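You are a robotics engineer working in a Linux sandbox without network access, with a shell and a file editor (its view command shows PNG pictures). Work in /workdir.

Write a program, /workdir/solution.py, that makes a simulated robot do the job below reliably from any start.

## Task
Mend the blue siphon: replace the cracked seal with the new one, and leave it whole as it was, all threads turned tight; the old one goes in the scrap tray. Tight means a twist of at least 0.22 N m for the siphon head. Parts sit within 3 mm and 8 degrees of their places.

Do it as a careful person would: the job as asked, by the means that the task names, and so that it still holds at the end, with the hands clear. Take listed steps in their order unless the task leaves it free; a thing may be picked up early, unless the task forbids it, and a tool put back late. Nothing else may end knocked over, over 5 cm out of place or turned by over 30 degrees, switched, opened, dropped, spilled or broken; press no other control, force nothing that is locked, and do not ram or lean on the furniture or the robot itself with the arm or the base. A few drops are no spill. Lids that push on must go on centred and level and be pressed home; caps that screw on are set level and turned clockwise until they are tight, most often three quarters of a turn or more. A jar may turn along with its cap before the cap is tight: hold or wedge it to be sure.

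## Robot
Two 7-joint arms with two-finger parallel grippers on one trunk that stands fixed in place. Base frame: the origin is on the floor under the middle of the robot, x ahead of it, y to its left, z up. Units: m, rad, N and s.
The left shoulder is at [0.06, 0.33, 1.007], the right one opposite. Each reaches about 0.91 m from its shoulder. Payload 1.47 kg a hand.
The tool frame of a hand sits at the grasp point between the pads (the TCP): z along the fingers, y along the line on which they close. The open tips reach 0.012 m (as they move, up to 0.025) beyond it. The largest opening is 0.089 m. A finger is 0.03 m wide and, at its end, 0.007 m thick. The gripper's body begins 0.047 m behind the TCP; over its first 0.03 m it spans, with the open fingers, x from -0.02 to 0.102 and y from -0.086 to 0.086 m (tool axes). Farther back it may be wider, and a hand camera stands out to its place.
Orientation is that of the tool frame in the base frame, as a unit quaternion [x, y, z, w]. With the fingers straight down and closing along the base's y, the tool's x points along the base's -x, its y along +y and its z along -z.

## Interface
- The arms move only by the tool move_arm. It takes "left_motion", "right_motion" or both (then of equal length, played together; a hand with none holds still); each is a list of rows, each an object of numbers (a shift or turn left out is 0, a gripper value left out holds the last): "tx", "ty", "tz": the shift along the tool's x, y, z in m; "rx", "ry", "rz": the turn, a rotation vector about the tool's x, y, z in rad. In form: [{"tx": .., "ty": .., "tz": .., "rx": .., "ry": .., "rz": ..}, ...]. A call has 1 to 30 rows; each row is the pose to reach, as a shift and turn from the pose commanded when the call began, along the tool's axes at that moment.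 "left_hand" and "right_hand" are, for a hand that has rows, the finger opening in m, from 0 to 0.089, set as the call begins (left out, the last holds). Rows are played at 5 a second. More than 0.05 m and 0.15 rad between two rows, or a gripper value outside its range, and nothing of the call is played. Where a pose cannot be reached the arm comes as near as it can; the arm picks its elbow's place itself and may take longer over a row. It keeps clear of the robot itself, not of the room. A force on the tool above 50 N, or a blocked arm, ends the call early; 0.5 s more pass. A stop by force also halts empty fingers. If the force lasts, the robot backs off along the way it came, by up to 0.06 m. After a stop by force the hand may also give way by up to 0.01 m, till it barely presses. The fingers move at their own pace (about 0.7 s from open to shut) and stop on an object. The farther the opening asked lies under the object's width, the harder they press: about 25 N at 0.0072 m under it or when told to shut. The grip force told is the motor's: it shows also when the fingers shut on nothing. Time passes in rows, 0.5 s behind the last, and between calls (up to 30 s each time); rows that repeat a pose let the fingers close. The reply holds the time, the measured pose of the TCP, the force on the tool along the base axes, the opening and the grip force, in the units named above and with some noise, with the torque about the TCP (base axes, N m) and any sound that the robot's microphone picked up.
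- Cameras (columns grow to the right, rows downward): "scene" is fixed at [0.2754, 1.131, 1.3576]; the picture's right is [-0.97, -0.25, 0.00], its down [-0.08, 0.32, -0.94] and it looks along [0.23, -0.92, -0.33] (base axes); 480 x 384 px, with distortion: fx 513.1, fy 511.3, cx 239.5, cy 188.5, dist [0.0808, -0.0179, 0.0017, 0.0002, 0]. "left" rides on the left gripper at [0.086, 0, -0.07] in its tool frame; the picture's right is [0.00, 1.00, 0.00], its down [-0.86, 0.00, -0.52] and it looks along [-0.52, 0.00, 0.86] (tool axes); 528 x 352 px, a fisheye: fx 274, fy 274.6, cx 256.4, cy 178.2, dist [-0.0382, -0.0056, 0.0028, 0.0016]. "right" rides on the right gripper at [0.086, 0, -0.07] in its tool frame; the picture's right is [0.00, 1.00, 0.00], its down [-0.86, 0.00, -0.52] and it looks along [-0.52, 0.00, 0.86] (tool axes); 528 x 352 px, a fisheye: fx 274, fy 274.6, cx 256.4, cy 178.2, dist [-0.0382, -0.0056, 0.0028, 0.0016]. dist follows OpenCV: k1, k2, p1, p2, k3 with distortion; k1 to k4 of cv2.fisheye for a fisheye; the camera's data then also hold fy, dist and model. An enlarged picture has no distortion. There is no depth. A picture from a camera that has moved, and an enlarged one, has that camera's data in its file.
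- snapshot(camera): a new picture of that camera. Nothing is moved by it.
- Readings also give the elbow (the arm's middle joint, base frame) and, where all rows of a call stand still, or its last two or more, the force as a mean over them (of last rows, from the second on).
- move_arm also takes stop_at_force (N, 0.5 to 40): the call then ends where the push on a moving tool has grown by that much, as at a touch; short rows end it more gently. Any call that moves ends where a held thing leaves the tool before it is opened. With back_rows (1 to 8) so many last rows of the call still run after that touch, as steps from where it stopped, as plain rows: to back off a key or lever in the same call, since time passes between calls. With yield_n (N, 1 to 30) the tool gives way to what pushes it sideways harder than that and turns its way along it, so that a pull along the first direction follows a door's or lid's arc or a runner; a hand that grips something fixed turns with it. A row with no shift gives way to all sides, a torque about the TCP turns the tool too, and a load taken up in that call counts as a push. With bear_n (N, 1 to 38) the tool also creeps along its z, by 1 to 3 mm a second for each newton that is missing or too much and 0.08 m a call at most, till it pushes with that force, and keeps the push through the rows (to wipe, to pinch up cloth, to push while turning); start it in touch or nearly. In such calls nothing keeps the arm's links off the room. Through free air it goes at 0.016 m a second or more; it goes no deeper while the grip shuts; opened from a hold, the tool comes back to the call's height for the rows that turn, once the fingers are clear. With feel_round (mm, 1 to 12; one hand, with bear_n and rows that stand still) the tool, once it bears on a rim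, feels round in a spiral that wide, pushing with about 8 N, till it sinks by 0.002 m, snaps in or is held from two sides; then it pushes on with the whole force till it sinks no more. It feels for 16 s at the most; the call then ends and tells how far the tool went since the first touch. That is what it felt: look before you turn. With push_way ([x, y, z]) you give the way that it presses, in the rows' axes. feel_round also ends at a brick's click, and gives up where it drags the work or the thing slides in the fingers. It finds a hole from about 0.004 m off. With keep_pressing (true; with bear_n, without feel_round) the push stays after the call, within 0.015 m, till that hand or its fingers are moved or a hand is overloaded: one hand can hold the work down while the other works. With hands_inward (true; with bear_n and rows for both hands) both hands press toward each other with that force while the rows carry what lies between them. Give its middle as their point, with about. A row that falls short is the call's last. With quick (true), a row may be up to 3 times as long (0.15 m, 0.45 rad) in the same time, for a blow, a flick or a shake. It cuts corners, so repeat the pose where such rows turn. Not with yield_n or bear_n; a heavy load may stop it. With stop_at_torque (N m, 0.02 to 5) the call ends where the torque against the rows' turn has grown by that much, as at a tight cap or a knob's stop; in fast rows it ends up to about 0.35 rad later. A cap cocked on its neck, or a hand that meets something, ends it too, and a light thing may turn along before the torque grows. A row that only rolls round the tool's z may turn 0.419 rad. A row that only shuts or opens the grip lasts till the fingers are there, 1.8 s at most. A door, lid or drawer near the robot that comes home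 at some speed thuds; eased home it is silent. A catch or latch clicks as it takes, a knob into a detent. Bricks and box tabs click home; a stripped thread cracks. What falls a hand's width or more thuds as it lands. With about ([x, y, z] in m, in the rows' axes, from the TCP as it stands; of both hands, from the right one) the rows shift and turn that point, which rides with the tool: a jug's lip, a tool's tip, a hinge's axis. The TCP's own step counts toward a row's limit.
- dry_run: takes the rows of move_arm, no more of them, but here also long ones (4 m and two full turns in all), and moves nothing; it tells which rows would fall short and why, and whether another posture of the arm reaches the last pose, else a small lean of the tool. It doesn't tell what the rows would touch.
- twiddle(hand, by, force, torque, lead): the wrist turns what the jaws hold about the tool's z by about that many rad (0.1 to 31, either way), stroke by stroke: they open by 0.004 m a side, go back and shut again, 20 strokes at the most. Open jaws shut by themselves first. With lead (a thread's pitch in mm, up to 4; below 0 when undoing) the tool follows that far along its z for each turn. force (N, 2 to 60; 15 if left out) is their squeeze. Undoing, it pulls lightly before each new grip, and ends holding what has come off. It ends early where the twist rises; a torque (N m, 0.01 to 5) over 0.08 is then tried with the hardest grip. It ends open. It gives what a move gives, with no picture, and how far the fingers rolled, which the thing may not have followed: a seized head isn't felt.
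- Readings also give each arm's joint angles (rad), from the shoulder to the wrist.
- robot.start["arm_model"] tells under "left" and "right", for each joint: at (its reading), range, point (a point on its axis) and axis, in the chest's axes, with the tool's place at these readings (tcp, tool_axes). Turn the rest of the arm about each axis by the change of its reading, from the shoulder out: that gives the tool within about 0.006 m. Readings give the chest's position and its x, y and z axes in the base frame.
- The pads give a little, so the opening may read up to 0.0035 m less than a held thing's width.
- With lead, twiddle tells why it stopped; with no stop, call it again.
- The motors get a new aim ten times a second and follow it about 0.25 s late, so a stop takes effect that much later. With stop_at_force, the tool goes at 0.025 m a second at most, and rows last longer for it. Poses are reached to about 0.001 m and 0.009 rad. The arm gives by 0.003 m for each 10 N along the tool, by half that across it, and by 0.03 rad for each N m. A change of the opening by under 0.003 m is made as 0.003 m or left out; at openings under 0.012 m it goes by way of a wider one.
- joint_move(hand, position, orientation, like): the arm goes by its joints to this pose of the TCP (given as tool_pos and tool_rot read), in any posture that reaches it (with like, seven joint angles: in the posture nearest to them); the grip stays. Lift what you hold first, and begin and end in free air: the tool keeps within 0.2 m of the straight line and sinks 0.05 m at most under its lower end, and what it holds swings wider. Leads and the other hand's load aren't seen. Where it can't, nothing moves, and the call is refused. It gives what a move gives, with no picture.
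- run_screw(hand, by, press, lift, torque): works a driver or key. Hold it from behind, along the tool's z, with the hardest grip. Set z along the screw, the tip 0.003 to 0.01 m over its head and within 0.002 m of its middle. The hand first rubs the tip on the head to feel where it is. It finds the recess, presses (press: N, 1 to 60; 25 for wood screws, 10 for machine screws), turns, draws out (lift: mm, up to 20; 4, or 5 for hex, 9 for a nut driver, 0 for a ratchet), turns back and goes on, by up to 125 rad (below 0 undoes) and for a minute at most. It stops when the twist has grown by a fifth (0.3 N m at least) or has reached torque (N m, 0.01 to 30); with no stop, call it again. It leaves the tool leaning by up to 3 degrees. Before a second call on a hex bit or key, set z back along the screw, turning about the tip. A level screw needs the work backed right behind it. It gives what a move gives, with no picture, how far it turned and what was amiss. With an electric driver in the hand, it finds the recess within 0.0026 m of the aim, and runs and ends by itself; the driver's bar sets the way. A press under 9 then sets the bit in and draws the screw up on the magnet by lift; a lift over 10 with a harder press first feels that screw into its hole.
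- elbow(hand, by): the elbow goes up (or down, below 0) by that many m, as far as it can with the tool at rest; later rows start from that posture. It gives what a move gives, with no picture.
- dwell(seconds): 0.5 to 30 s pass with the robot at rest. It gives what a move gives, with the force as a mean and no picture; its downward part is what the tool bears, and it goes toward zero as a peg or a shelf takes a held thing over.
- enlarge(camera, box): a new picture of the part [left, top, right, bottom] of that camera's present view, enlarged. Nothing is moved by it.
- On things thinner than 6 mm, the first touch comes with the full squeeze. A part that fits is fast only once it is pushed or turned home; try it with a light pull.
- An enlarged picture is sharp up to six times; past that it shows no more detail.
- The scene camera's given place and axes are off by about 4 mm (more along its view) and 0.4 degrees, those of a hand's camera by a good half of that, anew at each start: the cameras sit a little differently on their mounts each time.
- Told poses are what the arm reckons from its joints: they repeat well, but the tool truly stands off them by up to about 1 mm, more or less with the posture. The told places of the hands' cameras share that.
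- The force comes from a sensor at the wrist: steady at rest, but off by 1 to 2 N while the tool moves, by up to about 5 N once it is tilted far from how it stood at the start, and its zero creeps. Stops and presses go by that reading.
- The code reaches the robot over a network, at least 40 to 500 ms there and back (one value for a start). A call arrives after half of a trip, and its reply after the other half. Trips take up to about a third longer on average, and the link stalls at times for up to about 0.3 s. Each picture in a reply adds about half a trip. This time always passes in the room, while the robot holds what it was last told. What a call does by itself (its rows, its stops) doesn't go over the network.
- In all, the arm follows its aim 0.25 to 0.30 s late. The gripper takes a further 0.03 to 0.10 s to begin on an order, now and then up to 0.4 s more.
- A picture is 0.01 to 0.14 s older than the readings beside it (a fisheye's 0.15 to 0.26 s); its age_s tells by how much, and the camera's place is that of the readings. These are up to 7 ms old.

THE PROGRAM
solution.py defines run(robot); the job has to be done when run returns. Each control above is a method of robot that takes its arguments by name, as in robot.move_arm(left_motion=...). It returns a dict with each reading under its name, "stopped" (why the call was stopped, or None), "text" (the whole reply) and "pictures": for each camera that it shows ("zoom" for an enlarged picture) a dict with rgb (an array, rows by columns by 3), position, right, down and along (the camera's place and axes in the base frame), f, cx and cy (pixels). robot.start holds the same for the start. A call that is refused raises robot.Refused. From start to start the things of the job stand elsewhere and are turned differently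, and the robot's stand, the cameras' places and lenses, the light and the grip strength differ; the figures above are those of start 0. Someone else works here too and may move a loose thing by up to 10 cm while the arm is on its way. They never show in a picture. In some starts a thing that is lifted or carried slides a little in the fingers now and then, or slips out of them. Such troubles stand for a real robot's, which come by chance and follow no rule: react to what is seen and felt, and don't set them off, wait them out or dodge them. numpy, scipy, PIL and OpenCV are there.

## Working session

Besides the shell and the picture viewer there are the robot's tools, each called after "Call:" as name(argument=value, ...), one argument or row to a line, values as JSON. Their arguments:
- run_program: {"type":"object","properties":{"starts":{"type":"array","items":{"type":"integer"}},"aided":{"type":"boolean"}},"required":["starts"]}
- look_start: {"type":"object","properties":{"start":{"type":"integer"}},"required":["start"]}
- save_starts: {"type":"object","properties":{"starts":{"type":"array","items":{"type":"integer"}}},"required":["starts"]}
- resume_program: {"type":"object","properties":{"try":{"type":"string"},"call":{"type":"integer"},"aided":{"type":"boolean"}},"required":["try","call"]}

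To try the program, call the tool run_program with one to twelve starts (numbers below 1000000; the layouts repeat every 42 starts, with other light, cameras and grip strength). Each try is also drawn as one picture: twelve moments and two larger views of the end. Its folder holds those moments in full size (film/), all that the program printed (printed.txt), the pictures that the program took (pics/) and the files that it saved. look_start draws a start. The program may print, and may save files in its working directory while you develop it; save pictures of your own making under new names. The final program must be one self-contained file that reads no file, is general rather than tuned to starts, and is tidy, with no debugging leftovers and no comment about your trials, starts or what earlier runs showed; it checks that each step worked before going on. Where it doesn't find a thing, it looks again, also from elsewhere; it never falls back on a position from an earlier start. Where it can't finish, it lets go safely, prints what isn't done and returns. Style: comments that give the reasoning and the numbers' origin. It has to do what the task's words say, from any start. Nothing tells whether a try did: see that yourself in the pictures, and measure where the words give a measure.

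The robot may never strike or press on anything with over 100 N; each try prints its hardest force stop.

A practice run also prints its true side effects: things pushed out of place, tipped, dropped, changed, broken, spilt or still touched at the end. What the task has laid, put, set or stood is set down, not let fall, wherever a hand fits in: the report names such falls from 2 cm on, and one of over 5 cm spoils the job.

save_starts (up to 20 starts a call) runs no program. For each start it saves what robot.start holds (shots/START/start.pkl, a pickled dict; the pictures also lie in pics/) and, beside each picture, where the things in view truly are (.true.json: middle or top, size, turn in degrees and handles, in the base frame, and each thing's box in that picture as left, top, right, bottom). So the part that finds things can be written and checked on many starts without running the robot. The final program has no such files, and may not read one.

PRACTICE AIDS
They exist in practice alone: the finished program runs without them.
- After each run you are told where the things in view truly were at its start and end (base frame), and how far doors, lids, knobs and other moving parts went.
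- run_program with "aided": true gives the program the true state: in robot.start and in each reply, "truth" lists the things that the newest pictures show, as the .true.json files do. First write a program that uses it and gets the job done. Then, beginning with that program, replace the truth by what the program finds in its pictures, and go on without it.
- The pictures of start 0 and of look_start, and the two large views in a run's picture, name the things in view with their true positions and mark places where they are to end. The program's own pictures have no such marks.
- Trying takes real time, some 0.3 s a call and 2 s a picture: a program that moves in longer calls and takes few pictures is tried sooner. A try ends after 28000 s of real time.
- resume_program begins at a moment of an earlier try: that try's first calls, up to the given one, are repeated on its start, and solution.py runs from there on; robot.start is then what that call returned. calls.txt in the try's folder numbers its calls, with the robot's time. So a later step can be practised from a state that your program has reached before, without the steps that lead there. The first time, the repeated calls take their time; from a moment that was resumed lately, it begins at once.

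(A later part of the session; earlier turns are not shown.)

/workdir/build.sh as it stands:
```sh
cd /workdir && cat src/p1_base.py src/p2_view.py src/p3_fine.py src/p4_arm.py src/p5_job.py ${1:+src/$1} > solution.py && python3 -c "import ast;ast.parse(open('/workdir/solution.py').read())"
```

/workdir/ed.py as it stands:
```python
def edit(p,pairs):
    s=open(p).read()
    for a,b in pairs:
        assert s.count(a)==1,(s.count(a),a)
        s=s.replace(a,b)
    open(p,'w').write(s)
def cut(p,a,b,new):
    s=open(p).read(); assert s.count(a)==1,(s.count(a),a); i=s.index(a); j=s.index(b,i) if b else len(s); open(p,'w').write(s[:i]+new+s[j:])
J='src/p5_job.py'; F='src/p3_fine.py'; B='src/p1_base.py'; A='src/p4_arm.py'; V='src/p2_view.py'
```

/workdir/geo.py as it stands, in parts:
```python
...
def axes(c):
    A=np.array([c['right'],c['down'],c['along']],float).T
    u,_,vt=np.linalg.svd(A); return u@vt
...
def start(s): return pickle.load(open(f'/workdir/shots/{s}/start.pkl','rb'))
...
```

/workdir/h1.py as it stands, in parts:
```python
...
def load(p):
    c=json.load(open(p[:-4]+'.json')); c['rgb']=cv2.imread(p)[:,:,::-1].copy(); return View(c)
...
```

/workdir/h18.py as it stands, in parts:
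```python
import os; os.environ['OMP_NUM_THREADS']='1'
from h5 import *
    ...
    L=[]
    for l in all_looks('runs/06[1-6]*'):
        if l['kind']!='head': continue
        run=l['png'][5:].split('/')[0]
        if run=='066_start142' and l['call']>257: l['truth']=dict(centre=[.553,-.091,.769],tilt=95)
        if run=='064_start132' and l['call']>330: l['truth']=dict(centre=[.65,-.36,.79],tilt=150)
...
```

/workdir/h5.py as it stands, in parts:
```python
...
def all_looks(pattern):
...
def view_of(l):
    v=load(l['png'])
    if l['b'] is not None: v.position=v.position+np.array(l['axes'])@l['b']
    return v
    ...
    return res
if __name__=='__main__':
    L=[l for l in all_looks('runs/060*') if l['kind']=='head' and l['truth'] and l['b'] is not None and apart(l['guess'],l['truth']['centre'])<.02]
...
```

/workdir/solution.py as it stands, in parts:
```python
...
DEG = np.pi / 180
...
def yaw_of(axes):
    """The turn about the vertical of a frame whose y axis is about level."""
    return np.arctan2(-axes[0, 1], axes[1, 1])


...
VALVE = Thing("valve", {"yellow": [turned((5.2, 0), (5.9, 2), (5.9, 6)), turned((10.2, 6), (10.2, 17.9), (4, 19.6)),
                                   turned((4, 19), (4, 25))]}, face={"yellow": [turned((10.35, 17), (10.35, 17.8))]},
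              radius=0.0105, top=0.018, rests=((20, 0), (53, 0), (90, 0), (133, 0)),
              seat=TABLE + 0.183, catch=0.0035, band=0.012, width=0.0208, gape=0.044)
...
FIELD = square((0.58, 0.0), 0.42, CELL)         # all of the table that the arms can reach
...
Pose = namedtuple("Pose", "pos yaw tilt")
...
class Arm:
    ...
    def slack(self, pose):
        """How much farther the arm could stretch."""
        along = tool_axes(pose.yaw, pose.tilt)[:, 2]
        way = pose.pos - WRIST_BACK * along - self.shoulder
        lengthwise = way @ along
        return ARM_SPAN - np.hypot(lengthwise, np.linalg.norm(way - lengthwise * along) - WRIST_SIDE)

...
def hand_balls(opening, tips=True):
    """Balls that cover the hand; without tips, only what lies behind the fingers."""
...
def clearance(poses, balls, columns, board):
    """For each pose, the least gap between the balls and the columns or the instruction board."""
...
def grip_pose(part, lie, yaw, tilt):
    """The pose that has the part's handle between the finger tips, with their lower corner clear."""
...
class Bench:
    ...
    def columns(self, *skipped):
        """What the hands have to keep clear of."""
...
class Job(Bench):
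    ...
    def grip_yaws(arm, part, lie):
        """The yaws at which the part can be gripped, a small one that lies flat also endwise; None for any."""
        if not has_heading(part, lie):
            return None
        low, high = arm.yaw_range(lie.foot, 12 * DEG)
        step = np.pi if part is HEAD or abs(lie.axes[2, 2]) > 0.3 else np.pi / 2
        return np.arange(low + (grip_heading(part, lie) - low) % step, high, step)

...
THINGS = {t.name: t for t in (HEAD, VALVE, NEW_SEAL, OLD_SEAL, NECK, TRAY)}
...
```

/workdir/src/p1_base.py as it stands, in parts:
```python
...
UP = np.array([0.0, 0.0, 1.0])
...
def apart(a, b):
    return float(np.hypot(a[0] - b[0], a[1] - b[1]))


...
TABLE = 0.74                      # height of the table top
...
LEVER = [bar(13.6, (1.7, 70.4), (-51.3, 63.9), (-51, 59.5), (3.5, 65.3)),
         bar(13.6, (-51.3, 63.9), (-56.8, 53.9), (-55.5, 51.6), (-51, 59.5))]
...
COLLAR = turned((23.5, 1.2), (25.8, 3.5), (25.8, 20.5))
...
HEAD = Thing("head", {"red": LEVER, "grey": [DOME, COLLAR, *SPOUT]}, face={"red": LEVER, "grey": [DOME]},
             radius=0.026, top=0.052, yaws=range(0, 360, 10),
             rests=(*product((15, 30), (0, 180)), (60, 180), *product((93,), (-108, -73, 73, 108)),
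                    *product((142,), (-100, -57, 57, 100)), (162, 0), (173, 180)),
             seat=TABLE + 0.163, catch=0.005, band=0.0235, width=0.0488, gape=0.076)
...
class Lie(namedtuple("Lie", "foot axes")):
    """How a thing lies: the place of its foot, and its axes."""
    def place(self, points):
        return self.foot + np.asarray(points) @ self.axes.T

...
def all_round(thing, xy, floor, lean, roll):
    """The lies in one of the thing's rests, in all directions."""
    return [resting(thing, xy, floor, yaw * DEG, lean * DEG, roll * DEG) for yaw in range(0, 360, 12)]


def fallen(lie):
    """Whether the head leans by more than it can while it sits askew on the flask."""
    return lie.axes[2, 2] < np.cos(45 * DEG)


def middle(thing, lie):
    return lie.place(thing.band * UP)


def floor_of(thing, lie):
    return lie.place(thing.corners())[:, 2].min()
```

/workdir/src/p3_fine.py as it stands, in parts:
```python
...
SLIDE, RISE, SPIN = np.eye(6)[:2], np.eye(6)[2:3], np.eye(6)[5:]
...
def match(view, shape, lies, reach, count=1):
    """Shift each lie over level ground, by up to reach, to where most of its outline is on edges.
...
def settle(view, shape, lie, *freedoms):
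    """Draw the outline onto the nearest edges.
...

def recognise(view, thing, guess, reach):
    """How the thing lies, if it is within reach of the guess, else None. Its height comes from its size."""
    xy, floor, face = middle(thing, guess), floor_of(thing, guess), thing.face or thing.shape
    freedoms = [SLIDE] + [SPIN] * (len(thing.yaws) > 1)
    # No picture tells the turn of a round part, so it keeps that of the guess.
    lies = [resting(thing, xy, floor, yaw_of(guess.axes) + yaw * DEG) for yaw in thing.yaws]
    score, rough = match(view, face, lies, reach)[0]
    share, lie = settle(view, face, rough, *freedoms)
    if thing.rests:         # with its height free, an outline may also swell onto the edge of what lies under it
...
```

```bash
cd /workdir && cat > h19.py <<'E'
import os; os.environ['OMP_NUM_THREADS']='1'
from h5 import *
cv2.setNumThreads(1)
SH={"red":LEVER,"dark":[COLLAR]}
def best(v,xy,floor):
    fits=[]
    for rest in [r for r in HEAD.rests if r[0]>=60]:
        for score,lie in match(v,SH,all_round(HEAD,xy,floor,*rest),.035)[:4]:
            if score>.4:
                s,t=settle(v,SH,lie,SLIDE,np.c_[np.zeros((3,3)),lie.axes.T])
                if fallen(t): fits.append((match(v,SH,[t],.002)[0][0],tuple(t)))
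    return sorted(fits,key=lambda f:-f[0])
def one(l):
    v=view_of(l); g=Lie(np.array(l['guess']),np.array(l['gaxes'])); out=[]
    for fl in (TABLE,TABLE+.024):
        f=best(v,middle(HEAD,g),fl)
        if not f: out.append(None); continue
        t=Lie(*f[0][1])
        for _ in range(2): s,t=settle(v,SH,t,np.eye(6))
        out.append((round(f[0][0],2),round(match(v,SH,[t],.002)[0][0],2),round(np.degrees(np.arccos(t.axes[2,2]))),np.round((t.place(.035*UP)-l['truth']['centre'])*1000),round(1000*floor_of(HEAD,t))))
    return out
if __name__=='__main__':
    L=[]
    for l in all_looks('runs/06[1-6]*'):
        if l['kind']!='head': continue
        run=l['png'][5:].split('/')[0]
        if run=='066_start142' and l['call']>257: l['truth']=dict(centre=[.553,-.091,.769],tilt=95)
        if l['truth'] and l['truth']['tilt']>40: L.append(l)
    d=lambda l: apart(middle(HEAD,Lie(np.array(l['guess']),np.array(l['gaxes']))),l['truth']['centre'])
    L=[l for i,l in enumerate(L) if d(l)<.04]
    L=L[::3]+L[-5:]
    with Pool() as P:
        for l,r in zip(L,P.imap(one,L)): print(l['png'][5:].replace('/pics/',' ')[:-9],'d %.0f'%(d(l)*1000),l['truth']['tilt'],*r,flush=True)
E
timeout 570 python3 h19.py | sed 's/np.float64//g;s/array//g'
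```

```text
062_start1001 180 d 3 142 (0.7, 0.71, 142, ([-2.,  0.,  2.]), 742) (0.55, 0.52, 68, ([ 8., 11., 36.]), 762)
062_start1001 208 d 13 93 (0.86, 0.86, 93, ([-0., -2.,  2.]), 741) None
062_start1001 236 d 22 93 (0.86, 0.86, 92, ([-1., -1.,  3.]), 743) (0.45, 0.81, 82, ([-1., -1.,  3.]), 738)
062_start1002 232 d 2 141 (0.69, 0.69, 144, ([ 1., -2.,  0.]), 739) (0.54, 0.52, 37, ([  8., -29.,  37.]), 767)
062_start1002 274 d 10 93 (0.77, 0.77, 95, ([ 2., -1.,  1.]), 740) None
062_start1002 341 d 8 93 (0.87, 0.87, 93, ([ 0., -1.,  2.]), 742) (0.58, 0.57, 86, ([ 1., -1., 31.]), 758)
062_start1002 350 d 11 93 (0.87, 0.86, 91, ([ 0., -0.,  2.]), 741) (0.43, 0.61, 89, ([-1., -2., 15.]), 751)
062_start1002 386 d 12 93 (0.9, 0.89, 90, ([1., 1., 0.]), 740) None
062_start1004 203 d 11 92 (0.85, 0.84, 89, ([0., 0., 1.]), 740) (0.49, 0.85, 87, ([-0.,  0.,  2.]), 739)
062_start1004 268 d 12 93 (0.82, 0.82, 97, ([2., 1., 4.]), 741) None
062_start1004 348 d 5 142 (0.71, 0.7, 142, ([1., 1., 2.]), 742) (0.56, 0.56, 72, ([-13.,  -1.,  33.]), 756)
062_start1004 404 d 14 93 (0.83, 0.84, 93, ([-0., -0.,  3.]), 743) (0.46, 0.48, 75, ([ 11., -10.,  34.]), 753)
065_start1005 347 d 6 123 (0.65, 0.69, 128, ([ 2., -3.,  1.]), 739) (0.63, 0.59, 55, ([ 25., -31.,  29.]), 760)
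065_start1007 416 d 8 142 (0.77, 0.77, 141, ([ 1., -1.,  1.]), 741) (0.49, 0.47, 107, ([-8., -1., 12.]), 756)
065_start1007 456 d 12 93 (0.87, 0.87, 91, ([-1., -1.,  1.]), 740) None
065_start1007 478 d 12 93 (0.79, 0.79, 87, ([-0., -2.,  1.]), 739) None
065_start1009 535 d 4 93 (0.9, 0.9, 91, ([-0., -0., -1.]), 739) (0.57, 0.88, 97, ([-1., -0.,  3.]), 743)
065_start1014 784 d 12 147 (0.55, 0.55, 138, ([  3., -10., -27.]), 731) (0.65, 0.74, 147, ([-1., -1.,  4.]), 765)
066_start142 321 d 13 95 (0.85, 0.91, 97, ([-2.,  0.,  3.]), 746) (0.64, 0.9, 97, ([-2.,  0.,  3.]), 746)
065_start1014 781 d 12 147 (0.48, 0.58, 145, ([ 0.,  0., -5.]), 755) (0.63, 0.63, 142, ([ 1., -3.,  3.]), 760)
065_start1014 784 d 12 147 (0.55, 0.55, 138, ([  3., -10., -27.]), 731) (0.65, 0.74, 147, ([-1., -1.,  4.]), 765)
066_start142 315 d 26 95 (0.8, 0.79, 90, ([-1.,  1., -2.]), 741) (0.55, 0.81, 97, ([-2.,  1.,  3.]), 746)
066_start142 318 d 26 95 (0.81, 0.81, 96, ([-1.,  1.,  0.]), 744) (0.6, 0.59, 90, ([-6.,  4., 21.]), 757)
066_start142 321 d 13 95 (0.85, 0.91, 97, ([-2.,  0.,  3.]), 746) (0.64, 0.9, 97, ([-2.,  0.,  3.]), 746)
```

```bash
cd /workdir && cat > e16.py <<'E'
from ed import *
cut(F,'''        # The head is large enough''','''def recognise''','''        lies = all_round(part, xy, floor, *rest)
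        shape, shifts = shape_of(part, lies[0]), [SLIDE]
        fits = match(view, shape, lies, reach)[:4]
        if shape is FALLEN_HEAD:        # it may have stayed on top of the bars of a grate, which are 0.024 high
            fits += match(view, shape, all_round(part, xy, floor + 0.024, *rest), reach)[:4]
            shifts.append(RISE)
        for lie in [lie for score, lie in fits if score > 0.4]:
            # A round part looks the same however it is turned about its own axis.
            turns = np.c_[np.zeros((3, 3)), lie.axes.T][:3 if part is HEAD else 2]
            share, lie = settle(view, shape, lie, turns, *shifts)
            if fallen(part, lie):       # from the side, the head's model is a millimetre off
                share = match(view, FALLEN_HEAD, [lie], 0.002)[0][0] - 0.1
            if not lie.upright:
                yield share - 0.1, lie      # it has more ways to fit by chance


''')
E
python3 e16.py && sh build.sh hooks.py && timeout 575 python3 h20.py > my/h20.txt; sed 's/_start/ /' my/h20.txt | paste - - 
```

```text
062 1001 180 d 3 142 | 142 [-2. -0.  0.] 742 9	062 1001 183 d 3 142 | 142 [-2.  0.  0.] 742 11
062 1001 187 d 9 142 | 142 [-2. -0.  0.] 741 9	062 1001 208 d 13 93 | 92 [-0. -2.  1.] 740 8
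062 1001 211 d 13 93 | 96 [-1. -1.  1.] 742 8	062 1001 215 d 13 93 | 94 [-1. -2.  1.] 744 8
062 1001 236 d 22 93 | 92 [-1. -1.  0.] 743 8	062 1001 240 d 22 93 | 92 [-1. -0.  0.] 742 7
062 1001 243 d 12 93 | 94 [-1. -1.  0.] 743 9	062 1002 232 d 2 141 | 144 [ 1. -3.  1.] 739 10
062 1002 235 d 2 141 | 142 [ 1. -3.  1.] 739 10	062 1002 241 d 10 141 | 142 [ 1. -3.  1.] 738 8
062 1002 274 d 10 93 | 93 [ 2. -2.  2.] 739 7	062 1002 277 d 10 93 | 96 [ 1. -1.  1.] 741 8
062 1002 281 d 11 93 | 90 [ 2. -1.  1.] 740 9	062 1002 341 d 8 93 | 93 [ 0. -1. -0.] 742 8
062 1002 344 d 8 93 | 96 [ 1. -1.  1.] 742 8	062 1002 347 d 10 93 | 90 [ 0. -0.  1.] 741 9
062 1002 350 d 11 93 | 91 [ 0. -0.  1.] 741 9	062 1002 379 d 12 93 | 91 [ 1. -0.  1.] 739 9
062 1002 382 d 12 93 | 92 [1. 0. 0.] 738 8	062 1002 386 d 12 93 | 90 [1. 0. 1.] 740 9
062 1004 195 d 10 92 | 92 [-0. -1.  0.] 741 9	062 1004 198 d 10 92 | 93 [-0. -0.  0.] 739 9
062 1004 203 d 11 92 | 86 [-1.  0.  3.] 738 9	062 1004 261 d 34 93 | 93 [2. 1. 1.] 740 8
062 1004 265 d 34 93 | 96 [2. 2. 5.] 739 8	062 1004 268 d 12 93 | 97 [2. 1. 3.] 741 9
062 1004 271 d 11 93 | 87 [1. 2. 2.] 739 9	062 1004 345 d 5 142 | 142 [2. 0. 0.] 741 10
062 1004 348 d 5 142 | 142 [1. 1. 0.] 741 10	062 1004 357 d 9 142 | 142 [1. 4. 1.] 744 8
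062 1004 398 d 14 93 | 93 [ 1. -2.  1.] 745 9	062 1004 404 d 14 93 | 92 [-1. -0.  0.] 743 9
062 1004 412 d 10 93 | 87 [ 2. -1.  2.] 741 8	065 1005 344 d 6 123 | 128 [ 2. -2.  2.] 739 10
065 1005 347 d 6 123 | 52 [ 28. -31.  27.] 761 11	065 1007 406 d 6 142 | 141 [ 1. -1.  1.] 741 11
065 1007 409 d 6 142 | 141 [ 1. -1.  0.] 740 12	065 1007 416 d 8 142 | 141 [ 1. -1.  1.] 741 11
065 1007 447 d 8 93 | 95 [ 0. -1.  0.] 738 9	065 1007 452 d 8 93 | 94 [-0. -1.  0.] 740 8
065 1007 456 d 12 93 | 91 [-1. -1.  0.] 740 9	065 1007 471 d 11 93 | 93 [-1. -1.  0.] 742 8
065 1007 475 d 11 93 | 91 [ 1. -2.  1.] 737 7	065 1007 478 d 12 93 | 87 [ 1. -2.  2.] 739 8
065 1007 481 d 13 93 | 89 [-0. -2.  1.] 740 9	065 1009 529 d 4 93 | 93 [-0.  0.  0.] 741 9
065 1009 535 d 4 93 | 91 [-0. -0.  0.] 739 9	065 1009 541 d 11 93 | 87 [2. 2. 2.] 744 9
065 1014 781 d 12 147 | 142 [ 1. -2. -1.] 760 8	065 1014 784 d 12 147 | 147 [-2. -1. -0.] 765 7
066 142 315 d 26 95 | 97 [-2.  1. -1.] 746 8	066 142 318 d 26 95 | 96 [ 0.  2. -3.] 744 8
066 142 321 d 13 95 | 97 [-2.  1. -1.] 746 9	062 1001 169 d 101 142 | None 6
062 1001 173 d 101 142 | None 7	062 1002 202 d 84 141 | None 7
062 1002 206 d 84 141 | None 7	062 1002 263 d 124 93 | None 6
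062 1002 369 d 73 93 | None 7	062 1002 372 d 73 93 | None 6
062 1004 184 d 67 92 | None 6	062 1004 188 d 67 92 | None 6
064 132 381 d 97 150 | None 6	064 132 384 d 97 150 | None 6
064 132 405 d 205 150 | None 7	064 132 415 d 85 150 | None 7
064 132 418 d 85 150 | None 7	064 132 436 d 231 150 | 160 [222.  99. -15.] 735 8
065 1005 331 d 192 123 | None 6	065 1007 396 d 50 142 | None 6
065 1007 399 d 50 142 | None 6	065 1009 518 d 109 93 | None 6
065 1009 522 d 109 93 | None 6	065 1010 406 d 220 93 | None 6
065 1010 423 d 294 93 | None 7	065 1010 442 d 323 93 | None 6
065 1010 455 d 285 93 | None 6	065 1010 472 d 297 93 | None 6
065 1010 489 d 309 93 | None 7	065 1010 502 d 334 93 | None 7
065 1010 508 d 68 93 | None 6	065 1010 513 d 68 93 | None 6
065 1010 518 d 75 93 | None 6	065 1010 524 d 75 93 | None 6
065 1011 645 d 399 88 | None 6	065 1011 662 d 517 88 | None 7
065 1011 678 d 489 88 | None 6	065 1014 685 d 103 149 | None 6
065 1014 688 d 103 149 | None 6	065 1014 708 d 206 149 | None 7
065 1014 721 d 66 147 | None 7	065 1014 724 d 68 143 | None 7
065 1014 740 d 256 147 | None 7	065 1014 753 d 217 147 | None 6
065 1014 769 d 224 147 | None 6	065 1014 788 d 57 147 | None 7
065 1014 791 d 52 136 | None 6	066 142 332 d 110 95 | None 6
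066 142 335 d 110 95 | None 7	066 142 339 d 118 95 | None 6
066 142 356 d 141 95 | None 7	066 142 374 d 195 95 | None 6
```

```bash
cd /workdir; awk 'length>120' src/p*.py
```

```text
(no output)
```

Call:
run_program(
  starts=[142,132,149,150,151,152,153,154],
  aided=false,
)

```text
start 142: the program ran to its end; ended at 779 s after 394 calls; force stops 0; side effects: none; picture: runs/067_start142/film.png
truly, at the start (base frame, m): siphon flask middle [0.42, 0.042, 0.829], turned -61.0 degrees; new seal middle [0.553, -0.085, 0.753], turned -91.0 degrees; siphon head middle [0.42, 0.042, 0.938], turned -61.0 degrees; scrap top [0.575, 0.052, 0.744], turned -72.0 degrees; grate bar middle [0.384, -0.28, 0.757], turned 0.0 degrees; grate bar middle [0.42, -0.28, 0.757], turned 0.0 degrees; grate bar middle [0.456, -0.28, 0.757], turned 0.0 degrees; grate bar middle [0.492, -0.28, 0.757], turned 0.0 degrees; spares dish middle [0.553, -0.085, 0.746], turned -91.0 degrees
truly, at the end (base frame, m): siphon flask middle [0.419, 0.041, 0.829], turned -60.0 degrees; new seal middle [0.419, 0.041, 0.92], turned -105.0 degrees; brass valve middle [0.419, 0.042, 0.936], turned 62.0 degrees; siphon head middle [0.419, 0.041, 0.938], turned -69.0 degrees; cracked seal middle [0.576, 0.052, 0.753], turned -60.0 degrees; scrap top [0.575, 0.052, 0.744], turned -72.0 degrees; firebrick middle [0.378, -0.433, 0.751], turned 0.0 degrees; grate bar middle [0.384, -0.28, 0.757], turned 0.0 degrees; firebrick middle [0.378, -0.519, 0.751], turned 0.0 degrees; grate bar middle [0.424, -0.271, 0.757], turned 3.0 degrees; grate bar middle [0.457, -0.282, 0.757], turned -2.0 degrees; grate bar middle [0.492, -0.28, 0.757], turned 0.0 degrees
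The siphon is mended.

start 132: the program ran to its end; ended at 618 s after 327 calls; force stops 0; side effects: none; picture: runs/067_start132/film.png
truly, at the start (base frame, m): siphon flask middle [0.479, -0.048, 0.829], turned -84.0 degrees; new seal middle [0.498, -0.223, 0.753], turned -77.0 degrees; siphon head middle [0.479, -0.048, 0.938], turned -84.0 degrees; scrap top [0.685, -0.124, 0.744], turned -20.0 degrees; spares dish middle [0.498, -0.223, 0.746], turned -77.0 degrees
truly, at the end (base frame, m): siphon flask middle [0.479, -0.048, 0.829], turned -82.0 degrees; new seal middle [0.479, -0.049, 0.92], turned -68.0 degrees; brass valve middle [0.479, -0.049, 0.936], turned 139.0 degrees; siphon head middle [0.479, -0.049, 0.938], turned -84.0 degrees; cracked seal middle [0.685, -0.125, 0.753], turned -87.0 degrees; scrap top [0.685, -0.124, 0.744], turned -20.0 degrees; grate bar middle [0.484, -0.43, 0.757], turned 0.0 degrees; grate bar middle [0.52, -0.43, 0.757], turned 0.0 degrees
The siphon is mended.

start 149: the program ran to its end; ended at 626 s after 337 calls; force stops 0; side effects: none; picture: runs/067_start149/film.png
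truly, at the start (base frame, m): siphon flask middle [0.451, 0.092, 0.829], turned -112.0 degrees; new seal middle [0.445, -0.056, 0.753], turned -106.0 degrees; siphon head middle [0.451, 0.092, 0.938], turned -112.0 degrees; scrap top [0.623, 0.126, 0.744], turned -108.0 degrees; grate bar middle [0.434, -0.23, 0.757], turned 0.0 degrees; spares dish middle [0.445, -0.056, 0.746], turned -106.0 degrees; grate bar middle [0.47, -0.23, 0.757], turned 0.0 degrees; grate bar middle [0.506, -0.23, 0.757], turned 0.0 degrees; grate bar middle [0.542, -0.23, 0.757], turned 0.0 degrees; grate bar middle [0.578, -0.23, 0.757], turned 0.0 degrees; bar rest middle [0.56, -0.23, 0.746], turned -90.0 degrees; grate bar middle [0.614, -0.23, 0.757], turned 0.0 degrees
truly, at the end (base frame, m): siphon flask middle [0.451, 0.092, 0.829], turned -112.0 degrees; new seal middle [0.452, 0.092, 0.92], turned -98.0 degrees; brass valve middle [0.452, 0.091, 0.936], turned -129.0 degrees; siphon head middle [0.451, 0.092, 0.938], turned -111.0 degrees; cracked seal middle [0.623, 0.126, 0.753], turned -105.0 degrees; scrap top [0.623, 0.126, 0.744], turned -108.0 degrees; firebrick middle [0.428, -0.383, 0.751], turned 0.0 degrees; firebrick middle [0.428, -0.469, 0.751], turned 0.0 degrees; grate bar middle [0.434, -0.23, 0.757], turned 0.0 degrees
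The siphon is mended.

start 150: the program ran to its end; ended at 611 s after 335 calls; force stops 0; side effects: none; picture: runs/067_start150/film.png
truly, at the start (base frame, m): siphon flask middle [0.533, 0.145, 0.829], turned -88.0 degrees; new seal middle [0.52, -0.024, 0.753], turned -57.0 degrees; siphon head middle [0.533, 0.144, 0.938], turned -88.0 degrees; scrap top [0.69, 0.155, 0.744], turned -90.0 degrees; spares dish middle [0.52, -0.024, 0.746], turned -57.0 degrees
truly, at the end (base frame, m): siphon flask middle [0.531, 0.145, 0.829], turned -88.0 degrees; new seal middle [0.531, 0.146, 0.92], turned -43.0 degrees; brass valve middle [0.531, 0.146, 0.936], turned 173.0 degrees; siphon head middle [0.531, 0.145, 0.938], turned -81.0 degrees; cracked seal middle [0.69, 0.155, 0.753], turned -92.0 degrees; scrap top [0.69, 0.155, 0.744], turned -90.0 degrees; firebrick middle [0.478, -0.433, 0.751], turned 0.0 degrees; grate bar middle [0.484, -0.28, 0.757], turned 0.0 degrees; firebrick middle [0.478, -0.519, 0.751], turned 0.0 degrees
The siphon is mended.

start 151: the program ran to its end; ended at 409 s after 210 calls; force stops 0; side effects: none; picture: runs/067_start151/film.png
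truly, at the start (base frame, m): siphon flask middle [0.597, 0.013, 0.829], turned -92.0 degrees; new seal middle [0.572, -0.101, 0.753], turned -98.0 degrees; siphon head middle [0.597, 0.013, 0.938], turned -92.0 degrees; scrap top [0.74, 0.155, 0.744], turned -90.0 degrees
truly, at the end (base frame, m): siphon flask middle [0.597, 0.014, 0.829], turned -91.0 degrees; new seal middle [0.598, 0.014, 0.92], turned -103.0 degrees; brass valve middle [0.637, 0.1, 0.75], turned 168.0 degrees; siphon head middle [0.556, 0.135, 0.775], turned -52.0 degrees; cracked seal middle [0.741, 0.155, 0.753], turned -99.0 degrees; scrap top [0.74, 0.155, 0.744], turned -90.0 degrees
Stopped: neither hand has the reach and the room to move the valve.
Not done: the valve into the new seal; the head back on, tight.

start 152: the program ran to its end; ended at 591 s after 321 calls; force stops 0; side effects: none; picture: runs/067_start152/film.png
truly, at the start (base frame, m): siphon flask middle [0.684, -0.105, 0.829], turned -85.0 degrees; new seal middle [0.515, -0.211, 0.753], turned -91.0 degrees; siphon head middle [0.684, -0.105, 0.938], turned -85.0 degrees; scrap top [0.508, -0.056, 0.744], turned 153.0 degrees; spares dish middle [0.515, -0.211, 0.746], turned -91.0 degrees; scrap tray middle [0.508, -0.056, 0.754], turned 153.0 degrees; grate bar middle [0.484, -0.38, 0.757], turned 0.0 degrees; grate bar middle [0.52, -0.38, 0.757], turned 0.0 degrees
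truly, at the end (base frame, m): siphon flask middle [0.685, -0.104, 0.829], turned -84.0 degrees; new seal middle [0.685, -0.104, 0.92], turned -99.0 degrees; brass valve middle [0.686, -0.104, 0.936], turned 86.0 degrees; siphon head middle [0.685, -0.104, 0.938], turned -85.0 degrees; cracked seal middle [0.509, -0.057, 0.753], turned -83.0 degrees; scrap top [0.508, -0.056, 0.744], turned 153.0 degrees; grate bar middle [0.484, -0.38, 0.757], turned 0.0 degrees; grate bar middle [0.52, -0.38, 0.757], turned 0.0 degrees
The siphon is mended.

start 153: the program ran to its end; ended at 649 s after 316 calls; force stops 0; side effects: none; picture: runs/067_start153/film.png
truly, at the start (base frame, m): siphon flask middle [0.607, -0.134, 0.829], turned -82.0 degrees; new seal middle [0.451, -0.266, 0.753], turned -105.0 degrees; siphon head middle [0.607, -0.134, 0.938], turned -82.0 degrees; scrap top [0.451, -0.103, 0.744], turned 93.0 degrees; scrap tray middle [0.451, -0.103, 0.754], turned 93.0 degrees
truly, at the end (base frame, m): siphon flask middle [0.605, -0.134, 0.829], turned -84.0 degrees; new seal middle [0.605, -0.134, 0.92], turned -97.0 degrees; brass valve middle [0.604, -0.134, 0.936], turned -144.0 degrees; siphon head middle [0.605, -0.134, 0.938], turned -85.0 degrees; cracked seal middle [0.45, -0.103, 0.753], turned -82.0 degrees; scrap top [0.451, -0.103, 0.744], turned 93.0 degrees; grate bar middle [0.434, -0.43, 0.757], turned 0.0 degrees; grate bar middle [0.47, -0.43, 0.757], turned 0.0 degrees; grate bar middle [0.506, -0.43, 0.757], turned 0.0 degrees
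The siphon is mended.

start 154: the program ran to its end; ended at 640 s after 327 calls; force stops 0; side effects: none; picture: runs/067_start154/film.png
truly, at the start (base frame, m): siphon flask middle [0.576, 0.06, 0.829], turned -121.0 degrees; new seal middle [0.541, -0.117, 0.753], turned -123.0 degrees; siphon head middle [0.576, 0.06, 0.938], turned -121.0 degrees; scrap top [0.74, 0.055, 0.744], turned -90.0 degrees
truly, at the end (base frame, m): siphon flask middle [0.575, 0.06, 0.829], turned -120.0 degrees; new seal middle [0.575, 0.06, 0.92], turned -130.0 degrees; brass valve middle [0.575, 0.06, 0.936], turned -161.0 degrees; siphon head middle [0.574, 0.06, 0.938], turned -121.0 degrees; cracked seal middle [0.74, 0.055, 0.753], turned -105.0 degrees; scrap top [0.74, 0.055, 0.744], turned -90.0 degrees
The siphon is mended.
```

```bash
cd /workdir; cut -c1-200 runs/067_start151/log.txt | tail -42 | head -30; grep -E "^(19[0-9]|20[0-9]) " runs/067_start151/moves.txt | cut -c1-140; echo; cut -c1-200 runs/067_start142/log.txt | sed -n 54,100p
```

```text
146 look l valve yaw 90 [637.5 101.6 750.6] y -102.0 lean 95 q [0.42] dguess [-0.3  0.9  1.2]
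146 recover -> None
146 choose_hand cracked seal tray -> ('left', 90, 0)
151 look l cracked seal yaw 90 [598.4  15.4 918.8] y -0.0 lean 0 q [0.97] dguess [ 0.5  1.2 -1.2]
159 take left cracked seal  -> True
163 look l scrap tray yaw 90 [740.8 156.4 754. ] y -0.0 lean 0 q [0.76] dguess [-3.2  0.4  0. ]
168 lower left  -> 0.00
173 look l scrap tray yaw 86 [740.8 156.1 754. ] y -0.0 lean 0 q [0.73] dguess [-0.  -0.3  0. ]
176 look l cracked seal yaw 86 [741.2 156.8 752.6] y -3.8 lean 0 q [0.97] dguess [ 0.4  0.5 -0.4]
176 move cracked seal tray -> None
176 choose_hand new seal flask -> ('left', 110, 0)
182 look l new seal yaw 150 [ 572.4 -100.   752.1] y -7.7 lean 0 q [1.0] dguess [-3.6  0.  -0.9]
192 take left new seal  -> True
192 seating_yaw left  -> 101
196 look l flask yaw 101 [597.7  15.1 829. ] y -0.0 lean 0 q [1.0] dguess [-0.7 -0.1  0. ]
196 seating_yaw left  -> 101
201 lower left  -> -0.20
201   tap -0.20
206 look l new seal yaw 101 [598.3  15.5 919.7] y -16.8 lean 0 q [1.0] dguess [ 0.3  0.5 -0.3]
206 move new seal flask -> None
206 choose_hand valve table -> []
206 choose_hand valve table -> []
206 Traceback (most recent call last):
  File "solution.py", line 1803, in mend
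    try: _mend(self)
         ~~~~~^^^^^^
  File "solution.py", line 1660, in mend
    self.step()
    ~~~~~~~~~^^
  File "solution.py", line 1781, in step
190 t371.2 l n4 [0.573, -0.0996, 0.7774] yaw 110.1 tilt 0.1 F[-0.3, 0.5, 2.4] T[-0.03, 0.05, 0.01] w0.0304 6.0 q[1.176, 1.101, -0.831, 1.19,
191 t373.0 l n5 [0.5725, -0.0996, 0.7882] yaw 110.1 tilt 0.1 F[-0.1, 0.3, -0.3] T[-0.04, -0.01, 0.0] w0.0304 5.9 q[1.192, 1.094, -0.862, 1.1
192 t374.6 l n4 [0.5723, -0.1002, 0.8212] yaw 110.1 tilt 0.1 F[0.1, 0.2, -0.1] T[-0.03, 0.02, 0.0] w0.0304 5.9 q[1.19, 1.047, -0.874, 1.173,
193 t376.9 l n7 [0.5715, -0.1006, 0.9734] yaw 110.0 tilt 0.1 F[-0.1, 0.0, -0.1] T[-0.02, 0.0, 0.0] w0.0304 5.9 q[1.08, 0.934, -0.901, 0.853,
194 t379.3 l n7 [0.5874, 0.0695, 0.9737] yaw 101.2 tilt 0.0 F[-0.2, 0.0, -0.3] T[0.0, -0.02, 0.02] w0.0304 5.8 q[1.225, 0.648, -1.08, 1.468,
197 t382.4 l n1 [0.5876, 0.069, 0.9845] yaw 101.3 tilt 0.0 F[0.0, 0.0, -0.1] T[0.0, 0.0, 0.0] w0.0304 5.4 q[1.218, 0.641, -1.079, 1.44, 0.56
198 t384.0 l n3 [0.5973, 0.0153, 0.9846] yaw 101.2 tilt -0.1 F[-0.1, 0.3, -0.1] T[-0.05, -0.01, 0.01] w0.0304 5.0 q[1.131, 0.744, -0.988, 1.
199 t385.6 l n4 [0.5983, 0.015, 0.9692] yaw 101.2 tilt -0.1 F[0.0, 0.2, -0.2] T[-0.04, 0.01, 0.0] w0.0304 5.8 q[1.15, 0.764, -1.007, 1.26, 0
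200 t387.4 l n5 [0.5979, 0.0159, 0.9554] yaw 101.0 tilt 0.1 F[0.0, 0.3, 0.1] T[-0.05, 0.0, 0.01] w0.0304 5.9 q[1.155, 0.766, -0.997, 1.297, 
201 t391.2 l n23 [0.598, 0.0153, 0.9442] yaw 101.0 tilt 0.1 F[0.2, 0.3, 0.4] T[-0.05, 0.02, 0.01] w0.0304 6.0 q[1.159, 0.771, -0.986, 1.319,
202 t393.0 l n4 [0.598, 0.0153, 0.9442] yaw 101.0 tilt 0.1 F[0.0, 0.2, 0.1] T[-0.03, 0.01, 0.01] w0.0441 0.1 q[1.159, 0.771, -0.986, 1.321, 
203 t394.8 l n5 [0.5977, 0.0155, 0.9845] yaw 101.0 tilt 0.1 F[0.1, 0.2, -0.1] T[-0.02, 0.02, 0.0] w0.0441 0.0 q[1.126, 0.742, -0.983, 1.227,
204 t396.1 l n2 [0.587, 0.0688, 0.9941] yaw 100.9 tilt 0.2 F[0.0, -0.2, 0.3] T[0.02, 0.02, 0.01] w0.0441 0.1 q[1.199, 0.632, -1.066, 1.412, 
207 t400.2 l n4 [0.5873, 0.0691, 0.994] yaw 100.9 tilt 0.0 F[0.2, 0.4, -0.1] T[-0.05, 0.03, 0.01] w0.0759 0.0 q[1.196, 0.634, -1.066, 1.407,
208 t403.7 l n13 [0.4495, 0.2344, 1.0724] yaw -157.0 tilt 0.0 F[-0.2, 0.1, 0.0] T[-0.02, -0.02, 0.01] w0.0759 0.1 q[1.946, 0.717, -2.126, 1.
209 t407.1 l n13 [0.3113, 0.4005, 1.1514] yaw -55.2 tilt 0.2 F[0.2, 0.3, -0.1] T[-0.03, 0.03, 0.0] w0.0759 0.0 q[1.536, 1.018, -2.569, 2.037

256 take left head  -> True
257   ! left stopped in row 4 (left hand): the held thing left the tool; the commanded pose is now the measured one []
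263 look l head NONE None
268 look l head NONE None
271 scan left head    -> [array([ 424.3, -153.1,  740. ]), array([ 418.2, -184.9,  744. ]), array([ 501.6, -199.3,  740. ])]
274 look l head yaw 130 [ 437.  -153.   767.8] y -45.1 lean 94 q [0.42] dguess [-22.1   2.9  29.9]
277 look l head yaw 40 [ 437.3 -153.5  764.7] y -14.5 lean 93 q [0.23] dguess [-21.7   3.3  26.7]
277 recover -> None
277 choose_hand head table -> ('left', 174, -25)
280 look l head yaw 174 [ 437.3 -152.8  767.4] y -0.9 lean 88 q [0.28] dguess [-0.   0.5 -0.5]
288 take left head  -> True
293 lower left  -> 1.90
299 look l head yaw 190 [401.1 -91.3 775.7] y 83.9 lean 0 q [0.73] dguess [-7.  -3.4  0.7]
299 move head table -> None
299 set_head_on -> False
302 look l head yaw 84 [400.2 -91.6 775.5] y 84.2 lean 0 q [0.86] dguess [-0.7 -0.2  0.5]
310 take left head  -> True
315 look l valve yaw 293 [419.9  42.2 935.2] y 120.6 lean 0 q [1.0] dguess [ 0.1  0.  -0.3]
320 look l valve yaw 293 [419.9  42.3 935.8] y 120.6 lean 0 q [0.99] dguess [-0.   0.   0.3]
326 look l valve yaw 293 [419.8  42.4 935.8] y 120.6 lean 0 q [1.0] dguess [-0.1  0.1  0.3]
331 lower left  -> 8.30
331   tap 8.30
332   ! left stopped in row 3 (left hand): it sank and bears again, or is held from two sides; the commanded pose is now the measured one [('the left tool went since the first touch', [-0.0006, -0.002
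332   tap 1.90
333 set_head_on -> True
338 leave_head -> 754
348 leave_head -> 574
358 leave_head -> 394
368 leave_head -> 214
378 leave_head -> 35
388 leave_head -> -1
392 screw_head_down -> True
394 calls 394
```

View /workdir/runs/067_start151/film.png

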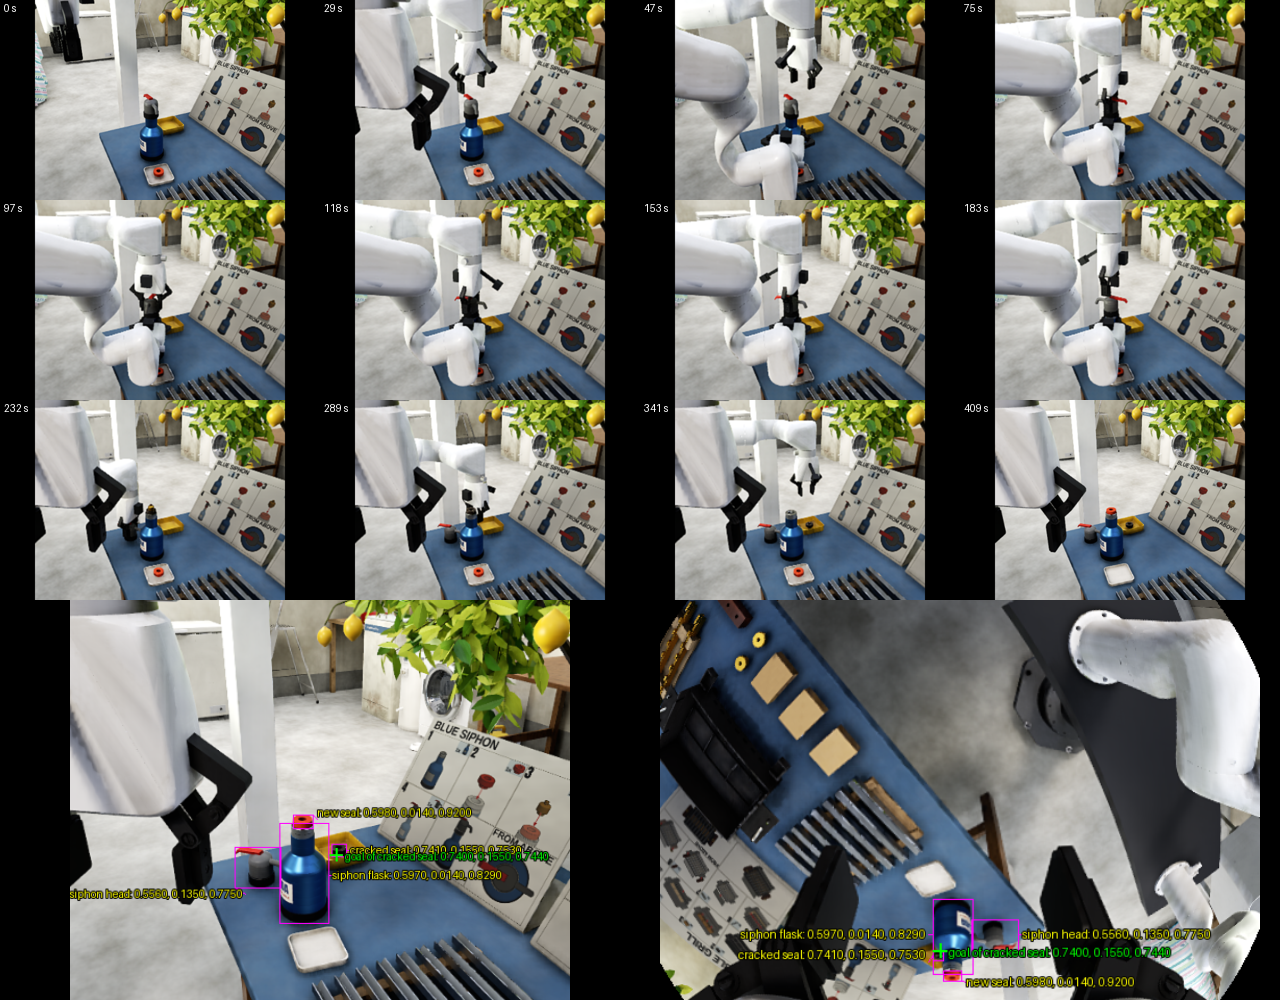

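```bash
cd /workdir && sed -n 12,24p runs/067_start151/log.txt | cut -c1-220; grep "left the tool" runs/067_start151/moves.txt | cut -c1-150; cat t30.py | head -50; ls runs/067_start151/*.pkl
```

```text
85 leave_head -> 949
110 lower left  -> 0.10
115 look l head yaw 299 [556.4 136.4 774.8] y -51.7 lean 0 q [0.88] dguess [ 0.5  0.7 -0.2]
115 choose_hand valve table -> ('left', 300, 0)
120 look l valve yaw 290 [597.8  14.9 938.6] y -0.0 lean 0 q [0.84] dguess [0.2 0.6 3.1]
128 take left valve  -> True
129   ! left stopped in row 12 (left hand): the held thing left the tool; the commanded pose is now the measured one [('heard', 'thud')]
135 look l valve yaw 320 [637.9 100.6 750.3] y -101.8 lean 91 q [0.42] dguess [ 1.3 -3.  10.6]
140 look l valve yaw 320 [637.9 100.6 750.3] y -101.7 lean 91 q [0.38] dguess [ 1.3 -3.  10.5]
146 look l valve yaw 90 [637.5 101.6 750.6] y -102.0 lean 95 q [0.42] dguess [-0.3  0.9  1.2]
146 recover -> None
146 choose_hand cracked seal tray -> ('left', 90, 0)
151 look l cracked seal yaw 90 [598.4  15.4 918.8] y -0.0 lean 0 q [0.97] dguess [ 0.5  1.2 -1.2]
129 t266.7 l n12 [0.6394, 0.1161, 1.001] yaw -150.0 tilt -0.2 F[0.1, 0.0, -0.2] T[-0.01, 0.02, 0.02] w0.0168 0.0 q[1.044, 0.866, -1.267, 1.192, 0.817,
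import pickle,glob,json,numpy as np
from solution import *
class R: pass
worst=[]
for d in sorted(glob.glob('shots/*'),key=lambda d:int(d[6:])):
    r=R(); r.start=pickle.load(open(d+'/start.pkl','rb')); j=Job(r); j.survey(); I=inland(j.bare)
    ok=(I>0)&(FIELD[...,0]<j.board)
    gaps=[np.linalg.norm(FIELD[~ok]-p[:2],axis=-1).min() for p in (j.flask,j.dish,j.lies[TRAY].foot)]
    worst.append(gaps+[j.board, FIELD[ok][:,0].min()])
w=np.array(worst); print(len(w),w.min(0).round(3),w.max(0).round(3))
runs/067_start151/state_0.pkl
runs/067_start151/state_115.pkl
runs/067_start151/state_146.pkl
runs/067_start151/state_176.pkl
runs/067_start151/state_206.pkl
```

```bash
cd /workdir && cat > t31.py <<'E'
import pickle,glob,json,numpy as np
from solution import *
class R: pass
def job(path):
    st=pickle.load(open(path,'rb')); r=R(); r.start=pickle.load(open(sorted(glob.glob('shots/*'))[0]+'/start.pkl','rb')); j=Job(r)
    j.lies = {THINGS[n]: Lie(*l) for n, l in st["lies"].items()}; j.stack = [THINGS[n] for n in st["stack"]]
    j.bare = np.unpackbits(st["bare"])[:FIELD.shape[0] * FIELD.shape[1]].reshape(FIELD.shape[:2]) > 0
    j.__dict__.update(st["plain"])
    for a, s in zip(j.arms, st["arms"]): a.pose = Pose(*s["pose"]); a.__dict__.update(s["plain"])
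    j.turner, j.holder = j.arms if st["turner"] == "left" else j.arms[::-1]
    r.say=lambda *a:None
    return j
if __name__=='__main__':
    j=job('runs/067_start151/state_206.pkl'); lie=j.lies[VALVE]; print(j.board,j.flask,j.lies[HEAD].foot,yaw_of(j.lies[HEAD].axes)/DEG)
    for arm in j.arms:
        for yaw in j.grip_yaws(arm,VALVE,lie):
            for tilt in (-25,-12,0,12,25,40):
                p=grip_pose(VALVE,lie,yaw,tilt*DEG); b=hand_balls(VALVE.gape,tips=False); cols=j.columns(VALVE)
                g=np.array([[clearance([p],b[i:i+1],[c],j.board)[0] for c in cols] for i in range(len(b))])
                i,k=np.unravel_index(g.argmin(),g.shape)
                print(arm.side,round(yaw/DEG),tilt,'gap %.0f'%(g.min()*1000),'ball',b[i]*1000,'col',cols[k].xy*1000,round(cols[k].radius*1000),round(cols[k].top*1000),'slack %.0f'%(arm.slack(p)*1000))
E
python3 t31.py; ls runs/067_start151/pics | grep png | tr '\n' ' '
```

```text
0.8880000000000006 [0.6 0. ] [0.6 0.1 0.7] -51.71648872985086
left 78 -25 gap -43 ball [   0.   18. -150.   42.] col [597.7  15.1] 22 918 slack 74
left 78 -12 gap -44 ball [ 86.   0. -70.  26.] col [597.7  15.1] 44 840 slack 91
left 78 0 gap -37 ball [ 86.   0. -70.  26.] col [597.7  15.1] 33 857 slack 103
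left 78 12 gap -24 ball [ 86.   0. -70.  26.] col [597.7  15.1] 33 857 slack 110
left 78 25 gap 2 ball [ 86.   0. -70.  26.] col [597.7  15.1] 33 857 slack 111
left 78 40 gap 8 ball [  0.  44. -60.  22.] col [556.4 136.4] 26 810 slack 106
left 168 -25 gap 4 ball [ 86.   0. -70.  26.] col [740.8 156.1] 71 768 slack -16
left 168 -12 gap -4 ball [  0.  44. -60.  22.] col [597.7  15.1] 44 840 slack 46
left 168 0 gap -12 ball [  0.  44. -60.  22.] col [597.7  15.1] 44 840 slack 103
left 168 12 gap -17 ball [  0.  44. -60.  22.] col [597.7  15.1] 44 840 slack 156
left 168 25 gap -15 ball [  0.  44. -60.  22.] col [597.7  15.1] 44 840 slack 205
left 168 40 gap -8 ball [  0.  44. -60.  22.] col [597.7  15.1] 44 840 slack 244
left 258 -25 gap 2 ball [  0. -44. -60.  22.] col [556.4 136.4] 26 810 slack 111
left 258 -12 gap 3 ball [  0. -44. -60.  22.] col [576.8 110.5] 12 810 slack 110
left 258 0 gap -0 ball [  0. -44. -60.  22.] col [587.4  97.2] 12 810 slack 103
left 258 12 gap -22 ball [ -45.    0. -130.   28.] col [597.7  15.1] 22 918 slack 91
left 258 25 gap -43 ball [   0.  -18. -150.   42.] col [597.7  15.1] 22 918 slack 74
left 258 40 gap -53 ball [   0.  -18. -100.   42.] col [597.7  15.1] 33 857 slack 49
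right -282 -25 gap -43 ball [   0.   18. -150.   42.] col [597.7  15.1] 22 918 slack 79
right -282 -12 gap -44 ball [ 86.   0. -70.  26.] col [597.7  15.1] 44 840 slack 43
right -282 0 gap -37 ball [ 86.   0. -70.  26.] col [597.7  15.1] 33 857 slack 3
right -282 12 gap -24 ball [ 86.   0. -70.  26.] col [597.7  15.1] 33 857 slack -41
right -282 25 gap 2 ball [ 86.   0. -70.  26.] col [597.7  15.1] 33 857 slack -91
right -282 40 gap 8 ball [  0.  44. -60.  22.] col [556.4 136.4] 26 810 slack -146
right -192 -25 gap 4 ball [ 86.   0. -70.  26.] col [740.8 156.1] 71 768 slack -80
right -192 -12 gap -4 ball [  0.  44. -60.  22.] col [597.7  15.1] 44 840 slack -36
right -192 0 gap -12 ball [  0.  44. -60.  22.] col [597.7  15.1] 44 840 slack 3
right -192 12 gap -17 ball [  0.  44. -60.  22.] col [597.7  15.1] 44 840 slack 37
right -192 25 gap -15 ball [  0.  44. -60.  22.] col [597.7  15.1] 44 840 slack 69
right -192 40 gap -8 ball [  0.  44. -60.  22.] col [597.7  15.1] 44 840 slack 94
right -102 -25 gap 2 ball [  0. -44. -60.  22.] col [556.4 136.4] 26 810 slack -91
right -102 -12 gap 3 ball [  0. -44. -60.  22.] col [576.8 110.5] 12 810 slack -41
right -102 0 gap -0 ball [  0. -44. -60.  22.] col [587.4  97.2] 12 810 slack 3
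right -102 12 gap -22 ball [ -45.    0. -130.   28.] col [597.7  15.1] 22 918 slack 43
right -102 25 gap -43 ball [   0.  -18. -150.   42.] col [597.7  15.1] 22 918 slack 79
right -102 40 gap -53 ball [   0.  -18. -100.   42.] col [597.7  15.1] 33 857 slack 110
right -12 -25 gap -18 ball [ 86.   0. -70.  26.] col [556.4 136.4] 26 810 slack 69
right -12 -12 gap -17 ball [  0. -44. -60.  22.] col [597.7  15.1] 44 840 slack 37
right -12 0 gap -12 ball [  0. -44. -60.  22.] col [597.7  15.1] 44 840 slack 3
right -12 12 gap -4 ball [  0. -44. -60.  22.] col [597.7  15.1] 44 840 slack -36
right -12 25 gap 8 ball [  0. -44. -60.  22.] col [597.7  15.1] 44 840 slack -80
right -12 40 gap 22 ball [  0. -44. -60.  22.] col [597.7  15.1] 44 840 slack -131
000_left.png 000_right.png 000_scene.png 008_zoom.png 013_zoom.png 018_zoom.png 022_zoom.png 028_zoom.png 036_zoom.png 051_zoom.png 067_zoom.png 082_zoom.png 097_zoom.png 112_zoom.png 144_zoom.png 150_zoom.png 153_zoom.png 167_zoom.png 172_zoom.png 179_zoom.png 184_zoom.png 188_zoom.png 198_zoom.png 209_zoom.png 212_zoom.png 218_zoom.png 224_zoom.png 234_zoom.png 244_zoom.png 
```

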